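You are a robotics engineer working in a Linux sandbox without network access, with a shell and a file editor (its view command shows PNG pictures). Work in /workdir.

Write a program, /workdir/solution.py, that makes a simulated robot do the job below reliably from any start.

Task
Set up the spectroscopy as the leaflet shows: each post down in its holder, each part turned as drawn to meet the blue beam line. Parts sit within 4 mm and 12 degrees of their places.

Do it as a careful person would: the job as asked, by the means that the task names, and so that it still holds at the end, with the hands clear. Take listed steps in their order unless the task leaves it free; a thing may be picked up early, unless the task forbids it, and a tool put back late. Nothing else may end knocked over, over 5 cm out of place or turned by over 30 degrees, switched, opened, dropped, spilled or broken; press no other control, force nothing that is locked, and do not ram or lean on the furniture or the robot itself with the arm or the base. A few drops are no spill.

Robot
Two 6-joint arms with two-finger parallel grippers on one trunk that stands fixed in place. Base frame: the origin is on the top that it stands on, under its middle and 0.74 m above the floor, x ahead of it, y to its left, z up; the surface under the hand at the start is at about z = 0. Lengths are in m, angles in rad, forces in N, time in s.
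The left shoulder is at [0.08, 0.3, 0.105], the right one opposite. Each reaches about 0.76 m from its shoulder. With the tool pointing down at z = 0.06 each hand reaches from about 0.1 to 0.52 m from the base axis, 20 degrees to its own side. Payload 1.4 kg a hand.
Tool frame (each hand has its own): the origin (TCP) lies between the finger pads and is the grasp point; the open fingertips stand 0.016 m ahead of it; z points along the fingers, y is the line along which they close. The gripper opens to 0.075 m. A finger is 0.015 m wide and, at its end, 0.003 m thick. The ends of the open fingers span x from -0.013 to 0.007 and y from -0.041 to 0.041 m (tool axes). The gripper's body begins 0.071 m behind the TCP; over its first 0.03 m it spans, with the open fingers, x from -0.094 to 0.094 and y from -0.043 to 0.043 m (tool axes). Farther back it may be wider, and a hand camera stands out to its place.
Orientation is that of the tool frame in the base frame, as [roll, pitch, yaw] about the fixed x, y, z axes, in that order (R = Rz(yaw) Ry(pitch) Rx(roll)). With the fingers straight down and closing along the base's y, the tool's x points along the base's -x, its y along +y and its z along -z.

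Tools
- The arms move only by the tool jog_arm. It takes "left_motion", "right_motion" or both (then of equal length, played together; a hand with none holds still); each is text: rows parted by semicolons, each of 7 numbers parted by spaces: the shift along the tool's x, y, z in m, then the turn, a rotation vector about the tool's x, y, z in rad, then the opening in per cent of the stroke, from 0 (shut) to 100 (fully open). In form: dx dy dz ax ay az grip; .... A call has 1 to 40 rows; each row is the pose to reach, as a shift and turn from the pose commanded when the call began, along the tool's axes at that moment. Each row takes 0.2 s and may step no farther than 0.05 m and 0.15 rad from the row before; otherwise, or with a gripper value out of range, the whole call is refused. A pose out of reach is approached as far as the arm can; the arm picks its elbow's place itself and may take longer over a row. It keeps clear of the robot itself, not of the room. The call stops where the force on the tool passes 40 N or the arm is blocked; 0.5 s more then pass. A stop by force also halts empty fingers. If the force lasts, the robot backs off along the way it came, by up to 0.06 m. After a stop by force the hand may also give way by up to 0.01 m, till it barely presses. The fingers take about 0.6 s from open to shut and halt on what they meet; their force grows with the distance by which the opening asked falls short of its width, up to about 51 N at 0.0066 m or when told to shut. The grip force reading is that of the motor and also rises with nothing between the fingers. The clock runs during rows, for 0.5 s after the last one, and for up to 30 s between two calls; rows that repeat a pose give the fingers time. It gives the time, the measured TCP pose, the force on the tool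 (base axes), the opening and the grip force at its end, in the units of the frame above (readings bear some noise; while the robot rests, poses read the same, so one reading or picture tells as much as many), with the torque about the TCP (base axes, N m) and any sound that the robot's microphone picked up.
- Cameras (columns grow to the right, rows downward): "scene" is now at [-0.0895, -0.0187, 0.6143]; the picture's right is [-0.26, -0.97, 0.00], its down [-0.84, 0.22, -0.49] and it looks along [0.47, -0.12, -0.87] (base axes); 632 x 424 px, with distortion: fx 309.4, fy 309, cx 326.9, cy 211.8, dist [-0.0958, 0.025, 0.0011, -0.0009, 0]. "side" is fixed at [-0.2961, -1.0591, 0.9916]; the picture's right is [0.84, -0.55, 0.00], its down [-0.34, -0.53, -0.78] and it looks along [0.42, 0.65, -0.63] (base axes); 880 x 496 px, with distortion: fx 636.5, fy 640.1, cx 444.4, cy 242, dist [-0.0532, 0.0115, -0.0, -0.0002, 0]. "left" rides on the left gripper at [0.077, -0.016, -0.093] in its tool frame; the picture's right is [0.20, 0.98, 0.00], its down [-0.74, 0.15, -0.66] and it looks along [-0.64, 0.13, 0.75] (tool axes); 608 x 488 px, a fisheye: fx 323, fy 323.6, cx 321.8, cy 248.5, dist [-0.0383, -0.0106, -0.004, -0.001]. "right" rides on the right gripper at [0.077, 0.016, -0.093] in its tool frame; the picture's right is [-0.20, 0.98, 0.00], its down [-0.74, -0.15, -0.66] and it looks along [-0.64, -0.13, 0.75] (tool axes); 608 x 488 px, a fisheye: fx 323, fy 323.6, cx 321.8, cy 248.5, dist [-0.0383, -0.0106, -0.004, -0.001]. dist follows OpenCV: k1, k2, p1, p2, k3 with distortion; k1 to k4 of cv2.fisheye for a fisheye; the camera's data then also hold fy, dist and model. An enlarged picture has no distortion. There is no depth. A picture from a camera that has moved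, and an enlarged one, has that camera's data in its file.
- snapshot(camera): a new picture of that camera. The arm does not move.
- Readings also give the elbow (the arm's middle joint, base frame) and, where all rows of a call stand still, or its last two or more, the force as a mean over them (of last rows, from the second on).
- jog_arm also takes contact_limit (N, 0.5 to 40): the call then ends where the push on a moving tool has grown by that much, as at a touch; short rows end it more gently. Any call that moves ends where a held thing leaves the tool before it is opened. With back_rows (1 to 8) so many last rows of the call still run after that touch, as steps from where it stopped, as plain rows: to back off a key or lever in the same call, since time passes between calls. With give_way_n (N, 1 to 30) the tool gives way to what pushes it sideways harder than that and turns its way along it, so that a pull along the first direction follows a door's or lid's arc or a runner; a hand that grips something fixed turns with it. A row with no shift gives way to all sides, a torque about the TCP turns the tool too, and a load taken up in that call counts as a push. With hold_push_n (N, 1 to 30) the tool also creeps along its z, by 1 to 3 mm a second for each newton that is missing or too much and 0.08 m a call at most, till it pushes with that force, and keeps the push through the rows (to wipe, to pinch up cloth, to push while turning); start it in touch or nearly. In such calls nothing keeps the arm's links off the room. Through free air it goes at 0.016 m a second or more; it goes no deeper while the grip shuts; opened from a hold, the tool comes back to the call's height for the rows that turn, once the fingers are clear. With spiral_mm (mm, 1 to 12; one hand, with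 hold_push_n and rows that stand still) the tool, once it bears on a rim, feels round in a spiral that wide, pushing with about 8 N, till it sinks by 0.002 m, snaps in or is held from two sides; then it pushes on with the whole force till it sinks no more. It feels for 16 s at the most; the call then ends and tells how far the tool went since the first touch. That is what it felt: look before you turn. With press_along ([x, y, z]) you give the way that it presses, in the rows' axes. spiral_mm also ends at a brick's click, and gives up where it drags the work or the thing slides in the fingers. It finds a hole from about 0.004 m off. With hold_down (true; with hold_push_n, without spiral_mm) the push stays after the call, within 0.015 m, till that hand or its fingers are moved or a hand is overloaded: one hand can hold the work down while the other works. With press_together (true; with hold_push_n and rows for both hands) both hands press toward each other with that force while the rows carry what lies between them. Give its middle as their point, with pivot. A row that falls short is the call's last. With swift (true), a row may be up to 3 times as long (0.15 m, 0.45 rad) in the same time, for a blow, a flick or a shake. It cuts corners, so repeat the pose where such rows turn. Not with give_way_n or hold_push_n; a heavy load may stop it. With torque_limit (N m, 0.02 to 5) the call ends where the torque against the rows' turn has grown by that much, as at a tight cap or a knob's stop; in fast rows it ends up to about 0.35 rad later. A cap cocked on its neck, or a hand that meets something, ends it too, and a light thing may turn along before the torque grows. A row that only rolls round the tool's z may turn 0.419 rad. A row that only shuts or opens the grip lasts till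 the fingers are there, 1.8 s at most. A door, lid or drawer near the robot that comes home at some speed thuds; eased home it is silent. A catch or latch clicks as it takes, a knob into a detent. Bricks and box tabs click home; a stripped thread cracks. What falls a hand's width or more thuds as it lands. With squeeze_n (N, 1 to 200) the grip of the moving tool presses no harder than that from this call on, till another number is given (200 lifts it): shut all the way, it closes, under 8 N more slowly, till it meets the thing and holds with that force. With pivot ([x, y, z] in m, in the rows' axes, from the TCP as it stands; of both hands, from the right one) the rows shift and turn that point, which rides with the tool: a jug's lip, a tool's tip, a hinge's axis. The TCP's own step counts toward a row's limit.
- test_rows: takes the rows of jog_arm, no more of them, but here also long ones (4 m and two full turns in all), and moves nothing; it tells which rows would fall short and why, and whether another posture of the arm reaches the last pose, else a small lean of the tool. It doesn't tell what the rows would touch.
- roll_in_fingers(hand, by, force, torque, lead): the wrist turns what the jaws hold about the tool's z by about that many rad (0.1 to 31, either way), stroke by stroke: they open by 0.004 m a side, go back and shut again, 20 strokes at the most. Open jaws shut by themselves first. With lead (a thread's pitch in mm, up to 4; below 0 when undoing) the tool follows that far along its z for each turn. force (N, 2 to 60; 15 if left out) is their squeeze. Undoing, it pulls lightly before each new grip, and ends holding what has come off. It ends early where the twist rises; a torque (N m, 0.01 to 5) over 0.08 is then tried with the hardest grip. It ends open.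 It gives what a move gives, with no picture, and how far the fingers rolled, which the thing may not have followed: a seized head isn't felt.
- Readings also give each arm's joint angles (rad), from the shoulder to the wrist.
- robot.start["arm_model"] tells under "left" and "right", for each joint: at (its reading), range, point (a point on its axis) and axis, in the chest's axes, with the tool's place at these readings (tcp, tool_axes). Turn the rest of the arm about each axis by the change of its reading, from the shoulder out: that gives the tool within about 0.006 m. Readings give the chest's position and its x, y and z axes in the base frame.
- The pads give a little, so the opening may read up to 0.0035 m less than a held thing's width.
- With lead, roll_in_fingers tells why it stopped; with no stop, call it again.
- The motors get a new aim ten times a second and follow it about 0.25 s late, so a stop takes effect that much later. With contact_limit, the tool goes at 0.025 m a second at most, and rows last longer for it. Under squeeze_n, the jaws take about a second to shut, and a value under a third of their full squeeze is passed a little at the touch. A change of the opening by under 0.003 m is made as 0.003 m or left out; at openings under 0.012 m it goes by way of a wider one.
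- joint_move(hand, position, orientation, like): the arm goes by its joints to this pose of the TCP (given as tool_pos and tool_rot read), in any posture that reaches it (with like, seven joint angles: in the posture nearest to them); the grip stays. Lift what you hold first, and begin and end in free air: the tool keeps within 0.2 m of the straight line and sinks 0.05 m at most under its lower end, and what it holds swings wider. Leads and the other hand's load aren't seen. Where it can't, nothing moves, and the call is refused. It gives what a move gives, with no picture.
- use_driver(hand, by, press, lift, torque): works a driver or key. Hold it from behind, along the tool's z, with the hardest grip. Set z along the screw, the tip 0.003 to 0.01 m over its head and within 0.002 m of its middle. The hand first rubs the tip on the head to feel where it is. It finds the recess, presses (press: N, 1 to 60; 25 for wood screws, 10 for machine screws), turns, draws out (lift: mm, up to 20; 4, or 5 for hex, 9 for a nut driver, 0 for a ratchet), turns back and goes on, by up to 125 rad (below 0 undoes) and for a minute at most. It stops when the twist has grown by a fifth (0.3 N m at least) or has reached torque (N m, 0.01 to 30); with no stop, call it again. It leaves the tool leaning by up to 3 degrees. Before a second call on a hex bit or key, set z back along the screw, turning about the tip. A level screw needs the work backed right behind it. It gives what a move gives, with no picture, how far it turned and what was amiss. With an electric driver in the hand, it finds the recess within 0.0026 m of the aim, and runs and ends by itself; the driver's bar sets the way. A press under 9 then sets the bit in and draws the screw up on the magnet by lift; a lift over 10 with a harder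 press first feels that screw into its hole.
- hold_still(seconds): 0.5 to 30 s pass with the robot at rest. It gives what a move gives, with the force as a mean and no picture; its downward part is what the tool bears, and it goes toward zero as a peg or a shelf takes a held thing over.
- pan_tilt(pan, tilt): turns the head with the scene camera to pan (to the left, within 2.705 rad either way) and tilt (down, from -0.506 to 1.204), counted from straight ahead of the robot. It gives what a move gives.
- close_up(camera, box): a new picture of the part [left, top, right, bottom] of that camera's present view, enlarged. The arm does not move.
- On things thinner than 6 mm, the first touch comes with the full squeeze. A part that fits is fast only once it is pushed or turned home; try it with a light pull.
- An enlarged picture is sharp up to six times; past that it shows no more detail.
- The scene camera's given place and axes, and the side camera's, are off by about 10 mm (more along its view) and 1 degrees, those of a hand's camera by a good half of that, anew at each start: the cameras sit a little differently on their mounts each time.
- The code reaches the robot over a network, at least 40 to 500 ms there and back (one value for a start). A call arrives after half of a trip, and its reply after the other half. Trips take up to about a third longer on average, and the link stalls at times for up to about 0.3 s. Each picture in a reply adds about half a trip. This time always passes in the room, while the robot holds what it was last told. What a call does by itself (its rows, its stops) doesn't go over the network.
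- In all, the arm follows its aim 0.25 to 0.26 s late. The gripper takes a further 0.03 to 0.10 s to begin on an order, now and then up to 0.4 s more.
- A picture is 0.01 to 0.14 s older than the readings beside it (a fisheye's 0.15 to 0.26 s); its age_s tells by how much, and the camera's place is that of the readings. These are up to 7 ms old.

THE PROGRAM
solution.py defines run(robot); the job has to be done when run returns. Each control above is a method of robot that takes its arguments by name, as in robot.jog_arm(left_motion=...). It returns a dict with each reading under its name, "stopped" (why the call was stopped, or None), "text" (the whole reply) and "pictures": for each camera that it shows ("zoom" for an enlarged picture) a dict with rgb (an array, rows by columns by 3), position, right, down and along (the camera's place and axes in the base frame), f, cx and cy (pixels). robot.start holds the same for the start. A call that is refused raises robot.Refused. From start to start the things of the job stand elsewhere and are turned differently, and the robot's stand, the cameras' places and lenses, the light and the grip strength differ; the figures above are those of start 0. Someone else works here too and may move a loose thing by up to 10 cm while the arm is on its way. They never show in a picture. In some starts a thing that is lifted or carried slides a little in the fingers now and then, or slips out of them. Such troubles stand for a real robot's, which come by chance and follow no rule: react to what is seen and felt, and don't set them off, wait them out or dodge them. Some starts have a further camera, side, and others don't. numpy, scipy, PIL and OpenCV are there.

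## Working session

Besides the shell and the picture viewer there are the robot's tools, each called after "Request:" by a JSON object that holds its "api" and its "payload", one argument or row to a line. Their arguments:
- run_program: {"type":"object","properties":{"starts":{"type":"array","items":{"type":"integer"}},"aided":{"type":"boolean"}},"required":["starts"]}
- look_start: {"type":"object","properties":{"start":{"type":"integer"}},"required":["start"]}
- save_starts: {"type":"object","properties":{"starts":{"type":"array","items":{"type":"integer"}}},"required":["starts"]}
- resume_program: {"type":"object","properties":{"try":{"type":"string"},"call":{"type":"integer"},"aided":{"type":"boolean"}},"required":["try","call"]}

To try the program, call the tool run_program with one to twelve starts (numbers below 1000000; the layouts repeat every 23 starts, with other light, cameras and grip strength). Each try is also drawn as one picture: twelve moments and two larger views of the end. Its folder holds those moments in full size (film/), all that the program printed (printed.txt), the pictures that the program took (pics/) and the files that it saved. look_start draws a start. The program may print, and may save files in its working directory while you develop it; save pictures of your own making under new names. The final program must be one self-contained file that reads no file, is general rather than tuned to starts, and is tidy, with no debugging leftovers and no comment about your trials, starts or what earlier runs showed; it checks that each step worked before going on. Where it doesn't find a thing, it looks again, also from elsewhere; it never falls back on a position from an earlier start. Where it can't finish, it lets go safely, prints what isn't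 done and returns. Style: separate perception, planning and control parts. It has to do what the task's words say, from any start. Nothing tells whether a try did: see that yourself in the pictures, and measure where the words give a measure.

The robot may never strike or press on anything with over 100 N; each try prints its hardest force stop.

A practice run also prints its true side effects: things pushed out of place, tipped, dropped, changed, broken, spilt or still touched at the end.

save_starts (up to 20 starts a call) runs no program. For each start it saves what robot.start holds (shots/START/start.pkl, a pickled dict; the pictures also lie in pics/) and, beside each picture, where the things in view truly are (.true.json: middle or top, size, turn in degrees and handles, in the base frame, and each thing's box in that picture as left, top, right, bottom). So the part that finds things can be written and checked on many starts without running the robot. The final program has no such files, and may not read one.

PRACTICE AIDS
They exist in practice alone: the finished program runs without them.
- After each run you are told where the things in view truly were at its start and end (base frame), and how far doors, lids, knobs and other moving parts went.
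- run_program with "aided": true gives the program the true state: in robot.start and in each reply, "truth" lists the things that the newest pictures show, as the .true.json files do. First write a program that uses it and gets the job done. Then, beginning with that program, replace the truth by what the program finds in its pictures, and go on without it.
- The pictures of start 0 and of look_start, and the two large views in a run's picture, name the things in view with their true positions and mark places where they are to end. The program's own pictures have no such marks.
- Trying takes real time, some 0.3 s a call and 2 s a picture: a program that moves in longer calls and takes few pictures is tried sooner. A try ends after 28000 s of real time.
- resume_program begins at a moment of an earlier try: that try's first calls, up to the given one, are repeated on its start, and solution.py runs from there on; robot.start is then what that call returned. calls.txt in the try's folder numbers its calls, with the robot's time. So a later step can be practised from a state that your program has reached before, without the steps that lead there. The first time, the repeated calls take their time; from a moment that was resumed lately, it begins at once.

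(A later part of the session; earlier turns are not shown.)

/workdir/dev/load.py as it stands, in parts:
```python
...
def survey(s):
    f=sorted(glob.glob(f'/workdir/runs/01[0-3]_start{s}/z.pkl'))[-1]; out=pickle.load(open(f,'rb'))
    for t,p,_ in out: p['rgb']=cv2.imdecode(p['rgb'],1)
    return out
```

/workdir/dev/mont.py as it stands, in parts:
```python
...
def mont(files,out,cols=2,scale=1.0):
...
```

```bash
cd /workdir; cat src/parts.py src/body.py src/fit.py src/search.py
```

```text
from shape import *
#--
# ======================================================================
# The kit: shapes in mm, with the origin under the middle, z up and the front toward +y
# ======================================================================

SIGNS = (-1, 1)


def post(length):
    return rod(2, (0, 0), (0, length), 6.35, "steel", (0.8, 0))


def square(half_x, half_y, z):
    return [(-half_x, -half_y, z), (half_x, -half_y, z), (half_x, half_y, z), (-half_x, half_y, z)]


def mirror_shape():
    pieces = [post(53), block((-22, 22), (-6.9, 6.9), (53, 69.2), "red", 2),
              block((5.8, 22), (-6.9, 6.9), (53, 97), "red", 2),
              block((-20.4, 20.4), (11.5, 20.4), (54.6, 95.4), "red", 2),
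              rod(1, (0, 75), (20.4, 24.4), 14.1, "black")]
    for s in SIGNS:
        pieces += [rod(1, (14 * s, 75 + 14 * s), (-20.5, 11.5), 2.8, "steel", sides=16),
                   rod(1, (14 * s, 75 + 14 * s), (-30.3, -20.5), 7.2, "steel", sides=16)]
    return Shape(pieces, [outline(circle(1, (0, 75), 24.4, 11.5), Y)])


def cube_table_shape():
    wall = [(x, s * y, z) for s in SIGNS for x, y, z in
            ((16, 14, 65), (16, 14, 70), (15, 15, 65), (15, 15, 70), (10.4, 10.4, 65), (10.4, 10.4, 68.8),
             (11.4, 11.4, 70))]
    floor = [corner for z in (55.4, 65) for corner in square(16, 14, z) + square(14, 16, z)]
    walls = [solid(np.round(np.array(wall) @ turn(Z * k * np.pi / 2), 6), "purple") for k in range(4)]
    return Shape([post(55.4), solid(floor, "purple")] + walls)


def detector_shape():
    return Shape([post(56.7), block((-18, 18), (-10.8, 10.8), (56.7, 93.8), "green", 1),
                  rod(2, (0, 0), (93.8, 105), 5, "steel", sides=16), rod(1, (0, 75), (10.8, 16.2), 12.2, "steel")],
                 [outline(circle(1, (0, 75), 16.2, 5), Y)])


def collimator_shape():
    return Shape([post(58), block((-17, 17), (-5.9, 5.9), (58, 92), "blue", 1.1),
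                  rod(1, (0, 75), (-14, 15.9), 6.1, "steel", sides=16),
                  rod(1, (0, 75), (-24.2, -14), 4.6, "green", sides=16)])


def waveplate_shape():
    return Shape([post(52), block((-8, 8), (-6, 6), (52, 55), "black"), rod(1, (0, 75), (-6, 6), 21, "gold", sides=32),
                  rod(1, (0, 75), (-7.5, 7.5), 18.25, "gold")],
                 [outline(circle(1, (0, 75), 7.5 * s, 9), s * Y) for s in SIGNS])


def iris_shape():
    return Shape([post(56.8), block((-7, 7), (-5, 5), (56.8, 60), "black"),
                  rod(1, (0, 75.2), (-5, 5), 17, "black", sides=32), rod(2, (0, 0), (91, 101), 2, "steel", sides=16)],
                 [outline(circle(1, (0, 75.2), 5 * s, 11), s * Y) for s in SIGNS])


def cradle_shape():
    pieces = [post(55.9), block((-43, 43), (-18, 18), (55.9, 60.5), "steel")]
    for s in SIGNS:
        pieces.append(block(sorted((40 * s, 43 * s)), (-18, 18), (60.5, 70.9), "steel"))
        pieces += [solid([(s * x, t * y, z) for x in (27.2, 38.1)
                          for y, z in ((4.4, 60.5), (14.3, 70.6), (18.5, 66.4), (12.6, 60.5))], "steel") for t in SIGNS]
    return Shape(pieces)


def jacket_shape():
    walls = [block((-26.5, 26.5), sorted((17.5 * s, 13.4 * s)), (0, 31.5), "orange") for s in SIGNS]
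    return Shape([block((-26.5, 26.5), (-17.5, 17.5), (27.2, 31.5), "orange")] + walls,
                 [outline(square(21.5, 13.2, 31.5), Z)])


def cell_shape():
    bands = [rod(0, (0, 12.5), sorted((18.2 * s, 24 * s)), 12.55, "gold") for s in SIGNS]
    return Shape([rod(0, (0, 12.5), (-37.5, 37.5), 12.4, "glass")] + bands)


def cube_shape():
    line = [(9.4 * s + 0.6 * t, -9.4 * s + 0.6 * t, z) for s in SIGNS for t in SIGNS for z in (19.9, 20.2)]
    return Shape([block((-10, 10), (-10, 10), (0, 20), "glass"), solid(line, "black")], spacing=1.2 * MM)


class Kind:
    """A kind of part. Each grip is (point between the pads, closing axis, width, cost)."""

    def __init__(self, name, shape, paint, fold, grips, squeeze=200, has_post=True, stands=True, rests=None):
        self.name, self.shape, self.paint, self.fold = name, shape, paint, fold
        self.squeeze, self.has_post, self.stands = squeeze, has_post, stands
        self.grips = [(np.array(point) * MM, axis, width * MM, cost) for point, axis, width, cost in grips]
        self.symmetries = [pose(rotation=turn(Z * k * 2 * np.pi / fold)) for k in range(fold)]
        self.usual_rests = rests or [np.eye(3)]
        self.other_rests = []
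        for rest in shape.resting_turns() if name != "cell" else [turn(Y * np.pi / 2)]:
            if all(rest[2] @ (other @ twin[:3, :3])[2] < 0.97
                   for other in self.usual_rests + self.other_rests for twin in self.symmetries):
                self.other_rests.append(rest)


def make_kinds():
    by_post = [((0, 0, 45), axis, 12.7, 3) for axis in (X, Y)]
    mirror_grips = ([((x, 6.75, z), Y, 27.3, 0) for x, z in ((16, 60), (18, 67), (19, 74), (9, 57))]
                    + [((0, 0, 64), X, 44, 0.2), ((0, 17, 88), X, 40.8, 0.4), ((0, 16, 75), X, 40.8, 0.4),
                       ((14, 0, 75), Z, 44, 1.5)])
    cell_grips = [((0, 0, 12.5), turn(X * roll) @ Y, 25, abs(roll)) for roll in (0, -0.3, 0.3)]
    kinds = [
        Kind("mirror", mirror_shape(), "red", 1, mirror_grips, stands=False,
             rests=[turn(-Y * np.pi / 2), np.eye(3), turn(-X * np.pi / 2)]),
        Kind("cradle", cradle_shape(), None, 2, [((0, 0, 58), Y, 36, 0)] + by_post),
        Kind("cube table", cube_table_shape(), "purple", 4, [((0, 0, 62), axis, 32, 0) for axis in (X, Y)]),
        Kind("detector", detector_shape(), "green", 1, [((0, 0, 82), X, 36, 0), ((0, 0, 72), X, 36, 0.2)] + by_post),
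        Kind("iris", iris_shape(), "black", 2, [((0, 0, 87), Y, 10, 0), ((0, 0, 75), X, 34, 0.8)] + by_post),
        Kind("waveplate", waveplate_shape(), "gold", 2, [((0, 0, 87), Y, 15, 0), ((0, 0, 75), X, 42, 0.8)] + by_post),
        Kind("collimator", collimator_shape(), "blue", 1,
             [((0, 0, 80), X, 34, 0)] + [((13 * s, 0, 86), Y, 11.8, 0.8) for s in SIGNS] + by_post),
        Kind("cube", cube_shape(), None, 2, [((0, 0, 15.5), axis, 20, 0) for axis in (X, Y)], 15, has_post=False),
        Kind("cell", cell_shape(), "gold", 2, cell_grips, 12, has_post=False),
        Kind("jacket", jacket_shape(), "orange", 2, [((0, 0, 24), Y, 35, 0), ((0, 0, 27), X, 53, 1.5)], 20,
             has_post=False)]
    return {kind.name: kind for kind in kinds}


KINDS = make_kinds()

# The breadboard, with x to the right and y to the top of the leaflet's view from above.
BOARD_TOP, HOLDER_TOP, HOLDER_FLOOR = 22.7 * MM, 55.7 * MM, 26.5 * MM
DOTS = np.array([(x, y, 23) for x in np.arange(-137.5, 140, 25) for y in np.arange(-100, 101, 25)]) * MM

# The leaflet's steps in order: name, kind, then either the holder or the part that takes it with the
# height on it, and the turn in degrees that takes the kind's front (+y) to where it is drawn.
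STEPS = [("end mirror", "mirror", (-128, 72), -90), ("cradle", "cradle", (-42, 72), 0),
         ("cube table", "cube table", (42, 72), 0), ("back mirror", "mirror", (121, 88), 135),
         ("front mirror", "mirror", (121, -88), 45), ("detector", "detector", (42, 0), 0),
         ("cube", "cube", ("cube table", 65), 0), ("cell", "cell", ("cradle", 61.2), 0),
         ("iris", "iris", (38, -72), 90), ("waveplate", "waveplate", (-38, -72), 90),
         ("collimator", "collimator", (-115, -72), -90), ("jacket", "jacket", ("cradle", 60.5), 0)]
HOLDERS = np.array([seat for _, kind, seat, _ in STEPS if KINDS[kind].has_post]) * MM

PLATE = Shape([block((-150, 150), (-112.5, 112.5), (10, 22.7), "grey")], spacing=8 * MM)
HOLDER = Shape([rod(2, (0, 0), (22.7, 55.7), 12, "black")], spacing=4 * MM)
STANDS = [Shape([block((-x, x), (-y, y), (0, z), "black")], spacing=spacing * MM)
          for x, y, z, spacing in ((68, 103, 26, 6), (66, 60, 26, 6), (28, 19, 12, 3))]
LEAFLET = Shape([solid([(x + back, y, z) for x, z in ((-96, 0), (93, 265)) for y in (-210, 210) for back in (0, 3)],
                       "grey")], spacing=12 * MM)
from parts import *
from kin import *
#--
# ======================================================================
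# The robot's body: the hand in its tool frame, and balls that cover an arm
# ======================================================================

STROKE = 75 * MM
PAD = np.array([-2, 0, 7]) * MM
# Sections of a finger in mm: z, the x of its slanted edge, its inner and its outer y.
FINGER_SECTIONS = np.array([(15.5, -5.3, 0, 2.5), (-11.7, -29, 1.1, 7.45), (-50, -63, 2.8, 23.7), (-71, -70, 3, 26)])
FINGER_FRONT = 6.6


def finger_pieces(sign, opening=0.0):
    sections = [[(x, sign * (y + opening / MM / 2), z) for x in (far, FINGER_FRONT) for y in (inner, outer)]
                for z, far, inner, outer in FINGER_SECTIONS]
    return [solid(a + b, "black") for a, b in zip(sections, sections[1:])]


def finger_points():
    points = []
    for z in (15.5, 11, 6, 0, -6, -12, -21, -31, -41, -51, -61, -71):
        far, inner, outer = (np.interp(-z, -FINGER_SECTIONS[:, 0], column) for column in FINGER_SECTIONS.T[1:])
        count = int((FINGER_FRONT - far) / (7 - 0.15 * z)) + 2
        points += [(x, y, z) for x in np.linspace(far, FINGER_FRONT, count) for y in (inner, outer)]
    return np.array(points) * MM


FINGERS = {sign: Shape(finger_pieces(sign), spacing=10 * MM) for sign in SIGNS}
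FINGER_POINTS = finger_points()
PALM = Shape([block((-94, 9), (-64, 64), (-101, -62), "black")], spacing=20 * MM)
PALM_BALLS = np.array([(x, y, -86, 17) for x in np.linspace(-80, -7, 5) for y in np.linspace(-31, 31, 4)]
                      + [(-44, 0, -120, 38), (-44, 0, -160, 40)]) * MM


def hand_balls(opening, camera):
    """Rows of (x, y, z, radius) that cover a hand whose camera sits at the given pose."""
    fingers = np.concatenate([(FINGER_POINTS + Y * opening / 2) * (1, sign, 1) for sign in SIGNS])
    lens = camera[:3, 3] - 8 * MM * camera[:3, 2]
    stalk = [(*(lens + share * (np.array([0, 0, -0.125]) - lens)), 11 * MM) for share in (0.3, 0.55, 0.8)]
    slides = [(x, sign * (opening / 2 + 0.014), -0.076, 0.014) for x in np.linspace(-0.083, -0.005, 5) for sign in SIGNS]
    return np.r_[np.c_[fingers, np.zeros(len(fingers))], slides, PALM_BALLS, stalk, [(*lens, 23 * MM)]]


def hand_blockers(tool, opening):
    """Shapes and poses of the pieces of a hand that its own camera sees."""
    return [(FINGERS[sign], tool @ pose(Y * sign * opening / 2)) for sign in SIGNS] + [(PALM, tool)]


def arm_balls(chain, q):
    """Balls (..., n, 4) that cover the links from the shoulder to the wrist."""
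    joints = chain.skeleton(q)
    shoulder, elbow, bend, wrist = (joints[..., k, :] for k in range(4))
    normal = unit(np.cross(Z, shoulder - chain.base))
    crank = elbow - 0.058 * np.cross(normal, unit(bend - elbow))
    centres = ([shoulder + share * (elbow - shoulder) for share in np.linspace(0.15, 1, 7)]
               + [crank + share * (bend - crank) for share in np.linspace(0.1, 1, 7)]
               + [wrist, wrist - 0.055 * np.cross(normal, unit(wrist - bend))])
    radii = np.array([42, 40, 40, 40, 42, 46, 52, 50, 44, 40, 40, 40, 42, 46, 42, 42]) * MM
    centres = np.stack(centres, -2)
    return np.concatenate([centres, np.broadcast_to(radii[:, None], centres.shape[:-1] + (1,))], -1)


def moved_balls(tools, balls):
    """Balls of the tool frame at the tool poses (..., 4, 4)."""
    centres = balls[:, :3] @ np.swapaxes(tools[..., :3, :3], -1, -2) + tools[..., None, :3, 3]
    return np.concatenate([centres, np.broadcast_to(balls[:, 3:], centres.shape[:-1] + (1,))], -1)


# What stands fixed: the head's pole, and each arm's foot with its plate.
POLE_BALLS = np.array([(0.01 - 0.3 * z, 0, z, 0.048 if z < 0.12 else 0.035) for z in np.arange(0.02, 0.45, 0.035)]
                      + [(-0.13, 0, z, 0.09) for z in (0.5, 0.56, 0.62)])
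ARM_FOOT = Shape([block((-38, 38), (-102, 102), (0, 8), "black"), rod(2, (0, 0), (0, 65), 42, "black", sides=8),
                  rod(2, (0, 0), (65, 145), 58, "black", sides=8)], spacing=20 * MM)
from view import *
from shape import *
#--
def edge_tensor(rgb, blur):
    """Products of the colour gradients, summed over the channels, and the picture's noise level."""
    image = cv2.GaussianBlur(np.log(rgb.astype(np.float32) + 25), (0, 0), blur)
    grey = image.mean(2, keepdims=True)
    image = grey + 1.5 * (image - grey)
    dx, dy = (cv2.Scharr(image, -1, *way, scale=blur / 32) for way in ((1, 0), (0, 1)))
    tensor = np.stack([(dx * dx).sum(2), (dx * dy).sum(2), (dy * dy).sum(2)], -1)
    strength = (tensor[..., 0] + tensor[..., 2])[::3, ::3]
    return tensor, float(np.sqrt(np.median(strength[strength > 1e-9]))) if strength.max() > 1e-9 else 0.0


def across(tensor, nx, ny):
    """Strength of an edge whose normal is (nx, ny)."""
    normal = tensor[..., 0] * nx * nx + 2 * tensor[..., 1] * nx * ny + tensor[..., 2] * ny * ny
    return np.sqrt(np.maximum(3.5 * normal - 2.5 * (tensor[..., 0] + tensor[..., 2]), 0))


def edge_matches(view, shape, where, reach, blockers=()):
    """For each edge point in sight: the nearest edges of the picture along its normal."""
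    if not hasattr(view,'tensor'): view.tensor, view.noise = edge_tensor(view.rgb, 1.0)
    eye = apply(inverse(where), view.pose[:3, 3])
    numbers, contour = shape.seen_edges(eye)
    points = apply(where, shape.edge[numbers])
    pixels = view.project(points)
    tangent = view.project(points + MM * shape.edge_along[numbers] @ where[:3, :3].T) - pixels
    scale = view.focal[0] * MM / np.linalg.norm(points - view.pose[:3, 3], axis=1)
    length = np.minimum(np.linalg.norm(tangent, axis=1) / scale, 1)
    keep = view.inside(pixels) & (length > 0.2)
    for other, other_pose in blockers:
        back = inverse(other_pose)
        keep[keep] = ~other.hides(apply(back, points[keep]), apply(back, view.pose[:3, 3]), grown=1.0 * MM)
    numbers, contour, pixels = numbers[keep], contour[keep], pixels[keep]
    normal = unit(tangent[keep])[:, ::-1] * (1, -1)
    steps = np.arange(-np.ceil(reach) - 1, np.ceil(reach) + 1.1, 1.0)
    spots = pixels[:, None] + steps[:, None] * normal[:, None]
    profile = across(sample(view.tensor, spots), normal[:, :1], normal[:, 1:])
    before, here, after = profile[:, :-2], profile[:, 1:-1], profile[:, 2:]
    peak = np.where((here > before) & (here >= after), here, 0)
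    offset = steps[1:-1] + np.clip(0.5 * (after - before) / np.maximum(2 * here - before - after, 1e-9), -0.5, 0.5)
    floor = 1.5 * view.noise + 0.004
    peak = np.maximum(peak - floor, 0)
    weight = length[keep] * np.where(contour, 1.0, 0.6 * shape.edge_sharp[numbers])
    return dict(number=numbers, pixel=pixels, normal=normal, offset=offset, weight=weight, contour=contour,
                clear=peak / (peak + floor), strong=peak / (peak + 0.08))


def fit_pose(shape, where, views, reaches=(12, 8, 5, 3, 2), prior=None, blockers=(), rounds=3):
    """Moves a shape till its edges lie on those of the pictures."""
    for reach in reaches:
        matches = [(view, edge_matches(view, shape, where, reach, blockers)) for view in views]
        for _ in range(rounds):
            centre = apply(where, shape.middle)
            matrix, vector = np.diag([1e2] * 3 + [0.3] * 3), np.zeros(6)
            for view, m in matches:
                points = apply(where, shape.edge[m["number"]])
                pixels = view.project(points)
                slope = np.stack([((view.project(points + 1e-4 * axis) - pixels) * m["normal"]).sum(1) / 1e-4
                                  for axis in np.eye(3)], 1)
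                slope = np.c_[slope, np.cross(points - centre, slope)]
                miss = m["offset"] - ((pixels - m["pixel"]) * m["normal"]).sum(1, keepdims=True)
                spread = reach / 2.5
                vote = (m["clear"] * (0.15 + m["strong"]) * np.exp(-0.5 * (miss / spread) ** 2)) ** 2
                total = vote.sum(1) + 1e-12
                weight = m["weight"] * np.sqrt(total) / (np.sqrt(total) + 0.15) / (1 + spread ** 2)
                matrix += slope.T @ (slope * weight[:, None])
                vector += slope.T @ (weight * (vote * miss).sum(1) / total)
            if prior is not None:
                slope, miss = prior(where, centre)
                matrix, vector = matrix + slope.T @ slope, vector - slope.T @ miss
            step = np.linalg.solve(matrix, vector)
            where = shifted(turned_about(where, centre, turn(step[3:])), step[:3])
    return where
from fit import *
#--
def paint_maps(rgb, white):
    """How well each pixel fits each paint, from 0 to 1."""
    balanced = cv2.GaussianBlur(rgb.astype(np.float32), (0, 0), 0.8) / np.asarray(white, np.float32)
    hue, saturation, value = cv2.split(cv2.cvtColor(balanced, cv2.COLOR_RGB2HSV))
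    def ramp(x, a, b): return np.clip((x - a) / (b - a), 0, 1)
    vivid = ramp(saturation, 0.25, 0.45) * ramp(saturation * value, 0.06, 0.12)
    def tone(a, b): return vivid * ramp(np.abs((hue - (a + b) / 2 + 180) % 360 - 180), (b - a) / 2 + 7, (b - a) / 2)
    dark = ramp(value, 0.48, 0.36) * (1 - vivid)
    plain = (1 - dark) * (1 - vivid)
    maps = dict(grey=plain, steel=1 - vivid - 0.5 * dark, glass=plain, black=dark, red=tone(-20, 5), orange=tone(13, 40),
                gold=tone(30, 55), green=tone(105, 160), blue=tone(200, 235), purple=tone(255, 295))
    return np.stack([maps[p] for p in PAINTS])
```

```bash
cd /workdir; cat dev/rig.py dev/load.py dev/truth.py dev/collect_survey.py dev/board0.py dev/init_parts.py dev/mont.py; ls runs; ls runs/010*/ | head -30
```

```text
"""dev helper for data collection"""
from kin import *
from view import *
def mount(side):
    s=1 if side=='left' else -1
    R=np.array([[0.203*s,0.979,0],[-0.7386,0.1535*s,-0.6565],[-0.6428,0.1332*s,0.7544]]).T
    u,_,v=np.linalg.svd(R); return pose([0.0774,-0.0162*s,-0.0936],u@v)
HAND=np.array([[x,y,z] for x in(-0.013,0.007) for y in(-.041,.041) for z in (0.016,)]+[[x,y,-0.071] for x in(-.094,.0,.11) for y in(-.05,.05)]+[[-.044,0,-.17],[-.044,0,-.26]])
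class Rig:
    def __init__(s,robot,side):
        s.robot=robot; s.side=side; s.chain=Chain(robot.start['arm_model'][side],np.array(robot.start['chest position'])); s.take(robot.start); s.cmd=s.read.copy(); s.grip=100; s.mount=mount(side)
    def take(s,r):
        s.r=r; s.read=pose(r[s.side+'_tool_pos'],Rotation.from_euler('xyz',r[s.side+'_tool_rot']).as_matrix()); s.q=np.array(r[s.side+'_joint angles'])[s.chain.used]; s.width=r[s.side+'_width']; return r
    def jump(s,T):
        s.take(s.robot.joint_move(hand=s.side,position=list(T[:3,3]),orientation=list(Rotation.from_matrix(T[:3,:3]).as_euler('xyz')))); s.cmd=T.copy()
    def rows(s,Ts,**k):
        for i in range(0,len(Ts),40):
            I=inverse(s.cmd); txt=';'.join(' '.join('%.5f'%v for v in np.r_[(I@T)[:3,3],turn_vector(I@T),s.grip]) for T in Ts[i:i+40])
            r=s.take(s.robot.jog_arm(**{s.side+'_motion':txt},**k)); s.cmd=Ts[i:i+40][-1].copy()
            if r['stopped'] or 'out of reach' in r['text']: print('!!',r['stopped'],[l for l in r['text'].split('\n') if 'reach' in l])
        return r
    def line(s,T,step=0.04,hold=0,**k):
        d,a=gap(s.cmd,T); n=int(max(d/step,a/0.13))+1
        return s.rows([blend(s.cmd,T,(i+1)/n) for i in range(n)]+[T]*hold,**k)
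    def qpath(s,q):
        q0=s.chain.solve(s.cmd)[0]
        for n in range(1,200):
            Ts=[s.chain.forward(q0+(q-q0)*i/n) for i in range(n+1)]
            if all(gap(a,b)[0]<0.048 and gap(a,b)[1]<0.145 for a,b in zip(Ts,Ts[1:])): return Ts[1:]
    def goq(s,q,hold=1):
        P=s.qpath(q); return s.rows(P+[P[-1]]*hold)
    def safe(s,T,zmin=0.135):
        P=apply(T,HAND); return P[:,2].min()>zmin and P[:,0].max()<0.57
    def look(s,target,rng,dist=(0.15,0.3),off=0.3,zmin=0.135,want=None):
        for _ in range(200):
            n=400; d=unit(rng.normal(size=(n,3))+[0,0,1.0]); d=d[d[:,2]>0.3]
            if want is not None: d=unit(want+0.25*d)
            for e in d:
                R=turn(rng.normal(size=3)*off*.6)@turn_between(Z,-e)@turn(Z*rng.uniform(-np.pi,np.pi))
                T=pose(target+e*rng.uniform(*dist),R)@inverse(s.mount)
                if not s.safe(T,zmin): continue
                q,m=s.chain.solve(T)
                if m>0.08 and abs(q[4]-1.57)<0.9 and q[1:4].sum()>2.0 and all(s.safe(t,min(zmin,apply(s.cmd,HAND)[:,2].min()-0.002)) for t in s.qpath(q)): return q
import sys,pickle,glob; sys.path[:0]=['/workdir/dev','/workdir/src']
import cv2,numpy as np
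from mont import mont
np.set_printoptions(precision=2,suppress=True,linewidth=170)
def survey(s):
    f=sorted(glob.glob(f'/workdir/runs/01[0-3]_start{s}/z.pkl'))[-1]; out=pickle.load(open(f,'rb'))
    for t,p,_ in out: p['rgb']=cv2.imdecode(p['rgb'],1)
    return out
import json,glob
def truth(s):
    out=[]
    for c in ['scene','side','left','right']:
        try: t=json.load(open(f'/workdir/shots/{s}/pics/000_{c}.true.json'))['things']
        except: continue
        for o in t:
            if not any(o['name']==p['name'] and o['centre']==p['centre'] for p in out): out.append(o)
    return out
import sys; sys.path[:0]=['/workdir/dev','/workdir/src']
from rig import *
import pickle
PARK=np.array([0,-0.8,1.25,1.1,1.57,-1.3])
def box(v,P):
    u=v.project(P); lo,hi=u.min(0),u.max(0); c=(lo+hi)/2; w=max(hi[0]-lo[0],(hi[1]-lo[1])*632/424)/2; h=np.array([w,w*424/632]); h=h*min(1,315/w)
    c=np.clip(c,h,np.array(v.size)-h); return [int(x) for x in np.r_[c-h,c+h]]
def run(robot):
    A={h:Rig(robot,h) for h in('left','right')}; out=[]
    for h,a in A.items():
        a.goq(a.q-[0,0.5,0,0,0,0],hold=0); a.goq(PARK,hold=0)
    def keep(tag,r,k):
        p=dict(r['pictures'][k]); p['rgb']=cv2.imencode('.png',p['rgb'])[1]; out.append((tag,p,r.get('truth'))); return View(r['pictures'][k])
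    for y,pan in((0,0),(.32,.5),(.64,.9),(-.32,-.5),(-.64,-.9)):
        robot.pan_tilt(pan=pan,tilt=1.0); v=keep(('full',y),robot.snapshot(camera='scene'),'scene')
        for x in(.12,.34,.56):
            P=np.array([[x+a*.13,y+b*.19,z] for a in(-1,1) for b in(-1,1) for z in(0,.1)])
            keep(('tile',x,y),robot.close_up(camera='scene',box=box(v,P)),'zoom')
    pickle.dump(out,open('z.pkl','wb'))
from rig import *
from scipy.optimize import least_squares
from scipy.spatial import cKDTree
TOP=0.019
DOTS=np.array([[x,y,TOP/MM] for x in np.arange(-137.5,140,25) for y in np.arange(-100,101,25)])*MM
HOLD=np.array([(-128,72),(-42,72),(42,72),(121,88),(42,0),(121,-88),(38,-72),(-38,-72),(-115,-72)])*MM
def find_dots(v,B):
    s=1.5; gx,gy=np.meshgrid(np.arange(-210*s,210*s)/s,np.arange(-170*s,170*s)/s)
    px=v.project(apply(B,np.stack([gx*MM,gy*MM,gx*0+TOP],-1)))
    g=np.log(v.rgb.astype(np.float32).mean(2)+8); im=sample(g,px)
    close=cv2.morphologyEx(cv2.GaussianBlur(im,(0,0),1),cv2.MORPH_CLOSE,cv2.getStructuringElement(cv2.MORPH_ELLIPSE,(17,17)))
    d=close-im; m=((d>0.22)&v.inside(px)).astype(np.uint8)
    n,lab,st,c=cv2.connectedComponentsWithStats(m); out=[]
    for i in range(1,n):
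        x,y,w,h,a=st[i]
        if 25<a<130 and max(w,h)<16 and a>0.6*w*h and max(w,h)<1.6*min(w,h):
            sl=(slice(max(y-1,0),y+h+1),slice(max(x-1,0),x+w+1)); W=np.clip(1-np.exp(-d[sl]),0,None); W=np.clip(W-0.3*W.max(),0,None)
            out.append((px[sl]*W[...,None]).sum((0,1))/W.sum())
    return np.array(out)
def fit_board(v,B,wide=True):
    D=find_dots(v,B); tree=cKDTree(D); C=inverse(v.pose)@B
    g=cv2.GaussianBlur(v.rgb.astype(np.float32).mean(2),(0,0),1.5)
    HP=np.array([[x,y,z] for x,y in HOLD for z in (0.025,0.04,0.054)])
    def refine(C):
        for tol in (9,6,4,2.5,1.5):
            P=apply(C,DOTS); u=v.pixels(P); d,i=tree.query(u); k=d<np.maximum(tol*MM*v.focal[0]/np.linalg.norm(P,axis=1),0.8)
            if k.sum()<8: return C,0,9
            f=lambda x:(v.pixels(apply(C@pose(x[:3],turn(x[3:])),DOTS[k]))-D[i[k]]).ravel()
            r=least_squares(f,np.zeros(6),loss='soft_l1',f_scale=0.5,x_scale=[.1,.1,.1,1,1,1],max_nfev=10); C=C@pose(r.x[:3],turn(r.x[3:]))
        return C,k.sum(),np.sqrt(np.mean(r.fun**2))
    if wide:
        a=np.radians(np.arange(-8,8.1,1.0)); W=np.stack(np.meshgrid(a,a,a[::2]),-1).reshape(-1,3); R=Rotation.from_rotvec(W).as_matrix()
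        P=apply(C,DOTS); u=v.pixels(np.einsum('kij,nj->kni',R,P)); d=tree.query(u,distance_upper_bound=50)[0]
        sc=np.exp(-(d*np.linalg.norm(P,axis=1)/v.focal[0]/0.005)**2).sum(1)
        C=pose((0,0,0),R[sc.argmax()])@C
    C,n,rms=refine(C); best=None
    for dx in (-1,0,1):
        for dy in (-1,0,1):
            C2=C@pose([dx*.025,dy*.025,0]); u=v.pixels(apply(C2,DOTS)); n2=(tree.query(u)[0]<1.5).sum(); uh=v.pixels(apply(C2,HP))
            sc=n2+1.0*((sample(g,uh)<70)&v.inside(uh)).sum()
            if best is None or sc>best[0]: best=(sc,C2)
    return refine(best[1])
import sys,pickle; sys.path[:0]=['/workdir/dev','/workdir/src']
from cal2 import *; from pm import *; from mont import mont
def overlay(v,S,T,crop=True,size=400):
    m=edge_matches(v,S,T,2); u=m['pixel']; lo,hi=u.min(0)-12,u.max(0)+12; c=(lo+hi)/2; k=size/max(hi-lo)
    M=np.array([[k,0,size/2-k*c[0]],[0,k,size/2-k*c[1]]]); im=cv2.warpAffine(v.rgb[:,:,::-1],M,(size,size),flags=cv2.INTER_CUBIC)
    ok=(m['clear']*(np.abs(m['offset'])<1.5)).max(1)>0.3
    for p,o in zip(u@M[:,:2].T+M[:,2],ok): cv2.circle(im,tuple((p*16).astype(int)),16,(255,255,0) if o else (255,0,255),-1,cv2.LINE_AA,4)
    return im
def score(v,S,T):
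    m=edge_matches(v,S,T,3); return (m['weight']*(m['clear']*np.exp(-.5*(m['offset']/1.0)**2)).max(1)).sum()/m['weight'].sum()
def shift_search(v,S,T,R=50):
    if not hasattr(v,'coarse'):
        t,n=edge_tensor(cv2.resize(v.rgb,None,fx=1/3,fy=1/3,interpolation=cv2.INTER_AREA),0.8); a=np.arange(8)*np.pi/8
        v.coarse=np.stack([cv2.GaussianBlur(cv2.dilate((lambda s:s/(s+0.02+2*n))(across(t,np.float32(np.cos(x)),np.float32(np.sin(x)))),np.ones((2,2))),(0,0),0.8) for x in a]); v.coarse=np.pad(v.coarse,((0,0),(60,60),(60,60)))
    m=edge_matches(v,S,T,1); r=R//3; k=np.round(np.arctan2(m['normal'][:,1],m['normal'][:,0])/(np.pi/8)).astype(int)%8; p=np.round((m['pixel']-1)/3).astype(int)+60-r
    W=np.lib.stride_tricks.sliding_window_view(v.coarse,(2*r+1,2*r+1),(1,2))[k,p[:,1],p[:,0]]; sc=np.tensordot(m['weight'],W,1)/m['weight'].sum()
    y,x=np.unravel_index(sc.argmax(),sc.shape); c=apply(T,S.middle); u=v.project(c)
    return sc.max(),shifted(T,v.rays(u+3*np.array([x-r,y-r]))*np.linalg.norm(c-v.pose[:3,3])+v.pose[:3,3]-c)
if __name__=='__main__':
    out,T0,model=pickle.load(open('runs/008_start11/z.pkl','rb')); res,_=pickle.load(open('runs/008_start11/cal.pkl','rb'))
    cal={h:calibrate(res,model,h) for h in('left','right')}; data=[]
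    for n,p,o in out:
        if n=='part': v=View(p); v.pose=cal[o['hand']](o['read']); data.append((v,o['o']))
    for s in (22,11):
        for c,n,p,o in pickle.load(open(f'runs/006_start{s}/z.pkl','rb')):
            if n!='all' and 'rest' not in n: v=View(p); v.far=True; data.append((v,o))
    found={}
    for v,o in data:
        name=o['name'].split()[-1]; f,p=G[name]; best=None
        for s in ((1,-1) if name=='mirror' else (1,)):
            S=Shape(*f(dict(p,s=s)))
            Rs=[turn(Z*np.radians(o['yaw']+a)) for a in (0,180)]
            if name=='mirror': Rs=[turn(Z*np.radians(o['yaw']+a))@turn(Y*-s*np.pi/2) for a in range(0,360,12)]
            if name=='cube': Rs=[turn(Z*np.radians(o['yaw']+a)) for a in (0,90)]
            for R in Rs:
                T=pose(np.array(o['centre'])-R@S.middle,R)
                try:
                    sc,T=shift_search(v,S,T,90 if hasattr(v,'far') else 45)
                    ref=T.copy(); pr=lambda w,c:(np.diag([200]*3+[60]*3),np.r_[200*(apply(w,S.middle)-apply(ref,S.middle)),60*turn_vector(w[:3,:3]@ref[:3,:3].T)])
                    T=fit_pose(S,T,[v],prior=pr); sc=score(v,S,T)
                except Exception as e: continue
                if best is None or sc>best[0]: best=(sc,s,T,round(np.degrees(wrap(heading(pose(rotation=R@turn(Y*s*np.pi/2) if name=='mirror' else R))-np.radians(o['yaw'])))))
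        if best: found.setdefault(name,[]).append((v,*best))
    for n,L in found.items(): print(n,[(round(l[1],2),l[2],l[4]) for l in L])
    for L in found.values():
        for l in L:
            for a in ('coarse','tensor'): l[0].__dict__.pop(a,None)
    pickle.dump(found,open('dev/found.pkl','wb'))
import cv2, sys, numpy as np
def mont(files,out,cols=2,scale=1.0):
    ims=[cv2.imread(f) if isinstance(f,str) else f for f in files]
    ims=[cv2.resize(i,None,fx=scale,fy=scale,interpolation=cv2.INTER_CUBIC if scale>1 else cv2.INTER_AREA) for i in ims]
    h=max(i.shape[0] for i in ims); w=max(i.shape[1] for i in ims)
    rows=(len(ims)+cols-1)//cols
    M=np.zeros((rows*h,cols*w,3),np.uint8)
    for k,i in enumerate(ims):
        M[(k//cols)*h:(k//cols)*h+i.shape[0],(k%cols)*w:(k%cols)*w+i.shape[1]]=i
    cv2.imwrite(out,M)
if __name__=='__main__':
    mont(sys.argv[4:],sys.argv[1],int(sys.argv[2]),float(sys.argv[3]))
003_start2
004_start2
005_start2
006_start11
006_start22
007_start22
008_start11
009_start3
010_start13
010_start14
011_start2
011_start20
011_start23
011_start27
011_start32
011_start38
011_start40
011_start41
011_start42
011_start6
runs/010_start13/:
calls.txt
film
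film.png
pics
printed.txt
solution.py
z.pkl

runs/010_start14/:
calls.txt
film
film.png
pics
printed.txt
solution.py
z.pkl
```

```bash
cd /workdir; cat dev/fitfinger.py dev/cal1.py; cat shots/0/pics/000_scene.true.json | python3 -c "
import json,sys
d=json.load(sys.stdin)
print(type(d))
for e in (d if isinstance(d,list) else d.get('things',d)): print(e)
"
```

```text
import sys,pickle; sys.path[:0]=['/workdir/dev','/workdir/src']
from rig import *
from fit import *
from mont import mont
np.set_printoptions(precision=2,suppress=True,linewidth=170)
out,T0,model=pickle.load(open('runs/008_start11/z.pkl','rb'))
D=[]  # view, hand, width, group
for n,p,o in out:
    if n=='finger' and o['width']>0.02: D.append([View(o['full']),o['hand'],o['width'],('a',o['hand'])])
for s in range(26):
    st=pickle.load(open(f'shots/{s}/start.pkl','rb'))
    for h in('left','right'): D.append([View(st['pictures'][h]),h,st[h+'_width'],(s,h)])
groups=sorted({d[3] for d in D},key=str); C={g:np.zeros(6) for g in groups}
names=['tip_out','kink','shoulder','baseout','tip_in','farcorner','farbase']
P=np.array([[7,2.5,15.5],[6,7.4,-9],[4,25.9,-49],[4.6,25.5,-59],[7,0,16],[-1,0,15],[-52,3,-45]])*MM; P0=P.copy()
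lines=[(0,1,12),(1,2,16),(2,3,4),(0,4,3),(4,5,3),(5,6,24)]
Wt=np.zeros((0,len(P))); Dt=Wt.copy()
for a,b,n in lines:
    t=(np.arange(n)+.5)/n*(0.8 if b==6 else 1); w=np.zeros((n,len(P))); w[:,a]=1-t; w[:,b]=t; Wt=np.r_[Wt,w]; w=np.zeros((n,len(P))); w[:,a]=-1; w[:,b]=1; Dt=np.r_[Dt,w]
inner=np.concatenate([[a>=4]*n for a,b,n in lines]); 
def pts(P,w,W=Wt): 
    q=W@P; return np.r_[q*[1,-1,1]-[0,w/2,0],q+[0,w/2,0]]
def proj(d,P,c,W=Wt):
    d[0].pose=shifted(mount(d[1]),c[:3]); d[0].pose[:3,:3]=turn(c[3:])@d[0].pose[:3,:3]; return d[0].project(pts(P,d[2],W))
for d in D:
    v=d[0]; v.g=cv2.GaussianBlur(np.log(v.rgb.astype(np.float32).mean(2)+15),(0,0),0.8)
def normals(d,P,c):
    u=proj(d,P,c); n=unit(proj(d,P,c,Wt+.01*Dt)-u)[:,::-1]*[1,-1]; k=len(Wt)
    sg=np.concatenate([[1 if (a>=4 or b==4) else -1]*m for a,b,m in lines]); return u,n*np.r_[sg,-sg][:,None]
# coarse start
for d in D:
    if np.any(C[d[3]]): continue
    best=(-1e9,)
    for dz in np.arange(-15,16,3):
        c=np.zeros(6); 
        for dx in np.arange(-12,13,2.):
          for dy in np.arange(-12,13,2.):
            c[:3]=mount(d[1])[:3,:3]@np.array([dx,dy,dz])*MM; u,n=normals(d,P,c); s=np.tanh(3*(sample(d[0].g,u+4*n)-sample(d[0].g,u-4*n))).sum()
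            if s>best[0]: best=(s,c.copy())
    C[d[3]]=best[1]
print('coarse',best[0])
for reach in (8,6,5,4,3,2,2,2,2):
    nP=P.size; H=np.eye(nP)/(4*MM)**2; g=(P0-P).ravel()/(4*MM)**2; blocks={k:[np.diag([1/.006**2]*3+[1/.006**2]*3),-C[k]/.006**2,np.zeros((6,nP))] for k in groups}; R=[]
    H[13,13]+=1e10; g[13]+=-P[4,1]*1e10
    for d in D:
        c=C[d[3]]; u,n=normals(d,P,c); st=np.arange(-reach-1,reach+1.1,.5); pr=sample(d[0].g,u[:,None]+st[:,None]*n[:,None]); gr=np.maximum(pr[:,2:]-pr[:,:-2],0)**3; st=st[1:-1]
        r=(gr*st).sum(1)/(gr.sum(1)+1e-9); w=np.clip(gr.max(1)**(1/3)/.15,0,1)**2/(1+(r/(reach/3))**2)*4
        Jc=np.stack([((proj(d,P,c+1e-5*e)-u)*n).sum(1)/1e-5 for e in np.eye(6)],1); Jp=np.stack([((proj(d,P+1e-5*e.reshape(-1,3),c)-u)*n).sum(1)/1e-5 for e in np.eye(nP)],1)
        H+=Jp.T@(Jp*w[:,None]); g+=Jp.T@(w*r); b=blocks[d[3]]; b[0]=b[0]+Jc.T@(Jc*w[:,None]); b[1]=b[1]+Jc.T@(w*r); b[2]=b[2]+Jc.T@(Jp*w[:,None]); R.append(np.sqrt((w*r*r).sum()/w.sum()))
    for A,a,B in blocks.values(): Ai=np.linalg.inv(A); H-=B.T@Ai@B; g-=B.T@Ai@a
    x=np.linalg.solve(H,g); P=P+x.reshape(-1,3)
    for k,(A,a,B) in blocks.items(): C[k]=C[k]+np.linalg.solve(A,a-B@x)
    print(reach,np.median(R),np.max(R))
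for n,p in zip(names,P): print(n,p*1000)
A=np.array(list(C.values()))
for h in('left','right'):
    A=np.array([C[k] for k in C if k[1]==h]); print(h,'mean',A[:,:3].mean(0)*1e3,np.degrees(A[:,3:].mean(0)),'sd',A[:,:3].std(0)*1e3,np.degrees(A[:,3:].std(0)))
    print(mount(h)[:3,:3].T@C['a',h][:3]*1e3,np.degrees(C['a',h][3:]), 'cam frame sd',(A[:,:3]@mount(h)[:3,:3]).std(0)*1e3)
ims=[]
for d in D[:1]+D[2:3]+D[4:5]+D[10:13]:
    u=proj(d,P,C[d[3]]); im=cv2.resize(d[0].rgb[:,:,::-1],None,fx=1.5,fy=1.5)
    for p in (u+.5)*1.5-.5: cv2.circle(im,tuple((p*16).astype(int)),16,(0,0,255),-1,cv2.LINE_AA,4)
    ims.append(im[230:,60:850])
mont(ims,'pics/f.png',2)
import sys,pickle; sys.path[:0]=['/workdir/dev','/workdir/src']
from board0 import *
np.set_printoptions(precision=2,suppress=True,linewidth=170)
res,model=pickle.load(open(sys.argv[1]+'/cal.pkl','rb'))
def torque(ch,q):
    T,P,A=ch.links(q); tau=np.zeros(6)
    ms=[(1,1.4,(P[1]+P[2])/2),(2,1.0,(P[2]+P[3])/2),(3,0.45,apply(T,[-.044,0,-.19])),(5,0.4,apply(T,[-.044,0,-.15])),(5,0.6,apply(T,[-.04,0,-.09]))]
    for j in range(6):
        for k,m,c in ms:
            if k>=j: tau[j]+=np.dot(A[j],np.cross(c-P[j],[0,0,-9.81*m]))
    return tau
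for h in ('left','right'):
    ch=Chain(model[h],np.array([0,0,0.1049])); D=[r for r in res if r[0]==h and r[2]>30]
    Q=np.array([ch.solve(r[4]['read'])[0] for r in D]); tau=np.array([torque(ch,q) for q in Q])
    prev=np.r_[Q[:1],Q[:-1]]; dirs=np.sign(Q-prev)
    def fit(feats,name,show=False):
        def f(x):
            M=mount(h)@pose(x[:3],turn(x[3:6])); W=pose(x[6:9],turn(x[9:12])); dq=sum(F*x[12+6*i:18+6*i] for i,F in enumerate(feats)); out=[]
            for r,q in zip(D,Q+dq):
                c=W@ch.forward(q)@M; out.append(np.r_[(r[1][:3,3]-c[:3,3])*1000,np.degrees(turn_vector(inverse(c)@r[1]))*3])
            return np.r_[np.ravel(out),x[:3]*150,x[3:6]*80,x[6:9]*500,x[9:12]*200,x[12:]*10]
        r=least_squares(f,np.zeros(12+6*len(feats))); e=r.fun[:6*len(D)].reshape(-1,6)
        print(h,name,'rms mm %.2f deg %.2f'%(np.sqrt((e[:,:3]**2).sum(1).mean()),np.sqrt((e[:,3:]**2).sum(1).mean())/3))
        if show:
            print(' mount',r.x[:3]*1000,np.degrees(r.x[3:6]),'world',r.x[6:9]*1000,np.degrees(r.x[9:12])); print(np.degrees(r.x[12:].reshape(-1,6)))
        return r.x
    one=np.ones_like(Q)
    fit([one],'offset',1); fit([one,tau],'+tau',1); fit([one,dirs],'+dirs');fit([one,tau,dirs],'+tau+dirs',1); x=fit([one,tau,np.tanh(tau/0.05)],'+tau+sgn',1); fit([one,tau,np.tanh(tau/0.05),dirs],'+tau+sgn+dirs',1);  fit([one,tau,np.tanh(tau/0.05),np.sin(Q),np.cos(Q)],'+sin')
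    M=mount(h)@pose(x[:3],turn(x[3:6])); W=pose(x[6:9],turn(x[9:12]))
    dq=np.degrees(np.array([ch.solve(inverse(W)@r[1]@inverse(M))[0] for r in D])-Q)
    if h=='left':
        for a,b,c in zip(dq,tau,dirs): print(a,b[1:],c.astype(int))
<class 'dict'>
{'name': 'spectroscopy breadboard', 'centre': [0.283, -0.108, 0.028], 'size': [0.3, 0.225, 0.056], 'yaw': 12.0, 'tilt': 0, 'foot_top_z': [0.0, 0.056], 'box': [251, 124, 395, 264]}
{'name': 'cell cradle', 'centre': [0.566, 0.136, 0.036], 'size': [0.086, 0.036, 0.071], 'yaw': -91.0, 'tilt': 0, 'foot_top_z': [0.0, 0.071], 'box': [180, 96, 217, 125]}
{'name': 'red mirror', 'centre': [0.455, 0.279, 0.022], 'size': [0.044, 0.052, 0.097], 'yaw': 169.0, 'tilt': 90, 'foot_top_z': [0.0, 0.044], 'box': [125, 141, 164, 173]}
{'name': 'cube table', 'centre': [0.213, 0.138, 0.035], 'size': [0.032, 0.032, 0.07], 'yaw': 149.0, 'tilt': 0, 'foot_top_z': [0.0, 0.07], 'box': [196, 218, 220, 243]}
{'name': 'red mirror', 'centre': [0.361, -0.296, 0.022], 'size': [0.044, 0.052, 0.097], 'yaw': -50.0, 'tilt': 90, 'foot_top_z': [0.0, 0.044], 'box': [375, 129, 403, 166]}
{'name': 'green detector', 'centre': [0.578, -0.434, 0.053], 'size': [0.036, 0.027, 0.105], 'yaw': -3.0, 'tilt': 0, 'foot_top_z': [0.0, 0.105], 'box': [398, 55, 415, 89]}
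{'name': 'blue collimator', 'centre': [0.329, 0.29, 0.046], 'size': [0.034, 0.04, 0.092], 'yaw': -154.0, 'tilt': 0, 'foot_top_z': [0.0, 0.092], 'box': [119, 184, 148, 214]}
{'name': 'gold waveplate', 'centre': [0.081, 0.176, 0.048], 'size': [0.042, 0.015, 0.096], 'yaw': -23.0, 'tilt': 0, 'foot_top_z': [0.0, 0.096], 'box': [180, 284, 208, 310]}
{'name': 'black iris', 'centre': [0.137, -0.319, 0.051], 'size': [0.034, 0.013, 0.101], 'yaw': -92.0, 'tilt': 0, 'foot_top_z': [0.0, 0.101], 'box': [424, 201, 447, 227]}
{'name': 'red mirror', 'centre': [0.153, -0.457, 0.022], 'size': [0.044, 0.052, 0.097], 'yaw': 133.0, 'tilt': 90, 'foot_top_z': [0.0, 0.044], 'box': [464, 178, 496, 220]}
{'name': 'polarising cube', 'centre': [0.292, -0.527, 0.01], 'size': [0.02, 0.02, 0.02], 'yaw': -100.0, 'tilt': 0, 'foot_top_z': [0.0, 0.02], 'box': [471, 146, 483, 158]}
{'name': 'vapour cell', 'centre': [0.356, -0.624, 0.013], 'size': [0.075, 0.025, 0.025], 'yaw': -130.0, 'tilt': 0, 'foot_top_z': [0.0, 0.025], 'box': [481, 119, 504, 136]}
{'name': 'heater jacket', 'centre': [0.479, -0.548, 0.016], 'size': [0.053, 0.035, 0.031], 'yaw': 121.0, 'tilt': 0, 'foot_top_z': [0.0, 0.031], 'box': [441, 88, 464, 111]}
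{'name': 'optics stand', 'centre': [0.375, 0.135, 0.013], 'size': [0.136, 0.206, 0.026], 'yaw': -90.0, 'tilt': 0, 'foot_top_z': [0.0, 0.026], 'box': [178, 136, 246, 224]}
{'name': 'cell rest', 'centre': [0.29, -0.425, 0.007], 'size': [0.056, 0.038, 0.014], 'yaw': -90.0, 'tilt': 0, 'foot_top_z': [0.0, 0.014], 'box': [427, 151, 455, 171]}
{'name': 'optics stand', 'centre': [0.408, -0.417, 0.013], 'size': [0.132, 0.12, 0.026], 'yaw': -90.0, 'tilt': 0, 'foot_top_z': [0.0, 0.026], 'box': [389, 103, 454, 151]}
```

View /workdir/start0/pics/000_side.png

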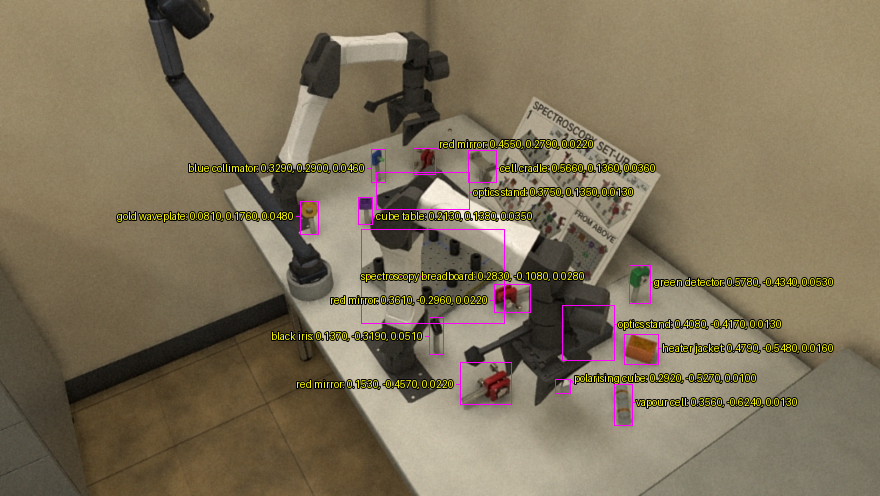

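```bash
cd /workdir; ls pics | head -50; ls runs/00[3-5]*/pics | head -40; export OMP_NUM_THREADS=1; python3 -c "
import sys; sys.path[:0]=['dev']
from load import *
S=survey(40)
ims=[p['rgb'][:,:,::-1] for t,p,_ in S]
print([t for t,_,_ in S])
mont([ims[i] for i in (0,1,2,3,12,13,14,15)],'pics/a.png',2,1.0)
"
```

```text
f.png
runs/003_start2/pics:
000_left.json
000_left.png
000_right.json
000_right.png
000_scene.json
000_scene.png
000_side.json
000_side.png
001_zoom.json
001_zoom.png
002_zoom.json
002_zoom.png
003_zoom.json
003_zoom.png
004_zoom.json
004_zoom.png
005_zoom.json
005_zoom.png
006_zoom.json
006_zoom.png
007_zoom.json
007_zoom.png
008_zoom.json
008_zoom.png

runs/004_start2/pics:
000_left.json
000_left.png
000_right.json
000_right.png
000_scene.json
000_scene.png
000_side.json
000_side.png

runs/005_start2/pics:
000_left.json
000_left.png
000_right.json
[('full', 0), ('tile', 0.12, 0), ('tile', 0.34, 0), ('tile', 0.56, 0), ('full', 0.32), ('tile', 0.12, 0.32), ('tile', 0.34, 0.32), ('tile', 0.56, 0.32), ('full', 0.64), ('tile', 0.12, 0.64), ('tile', 0.34, 0.64), ('tile', 0.56, 0.64), ('full', -0.32), ('tile', 0.12, -0.32), ('tile', 0.34, -0.32), ('tile', 0.56, -0.32), ('full', -0.64), ('tile', 0.12, -0.64), ('tile', 0.34, -0.64), ('tile', 0.56, -0.64)]
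```

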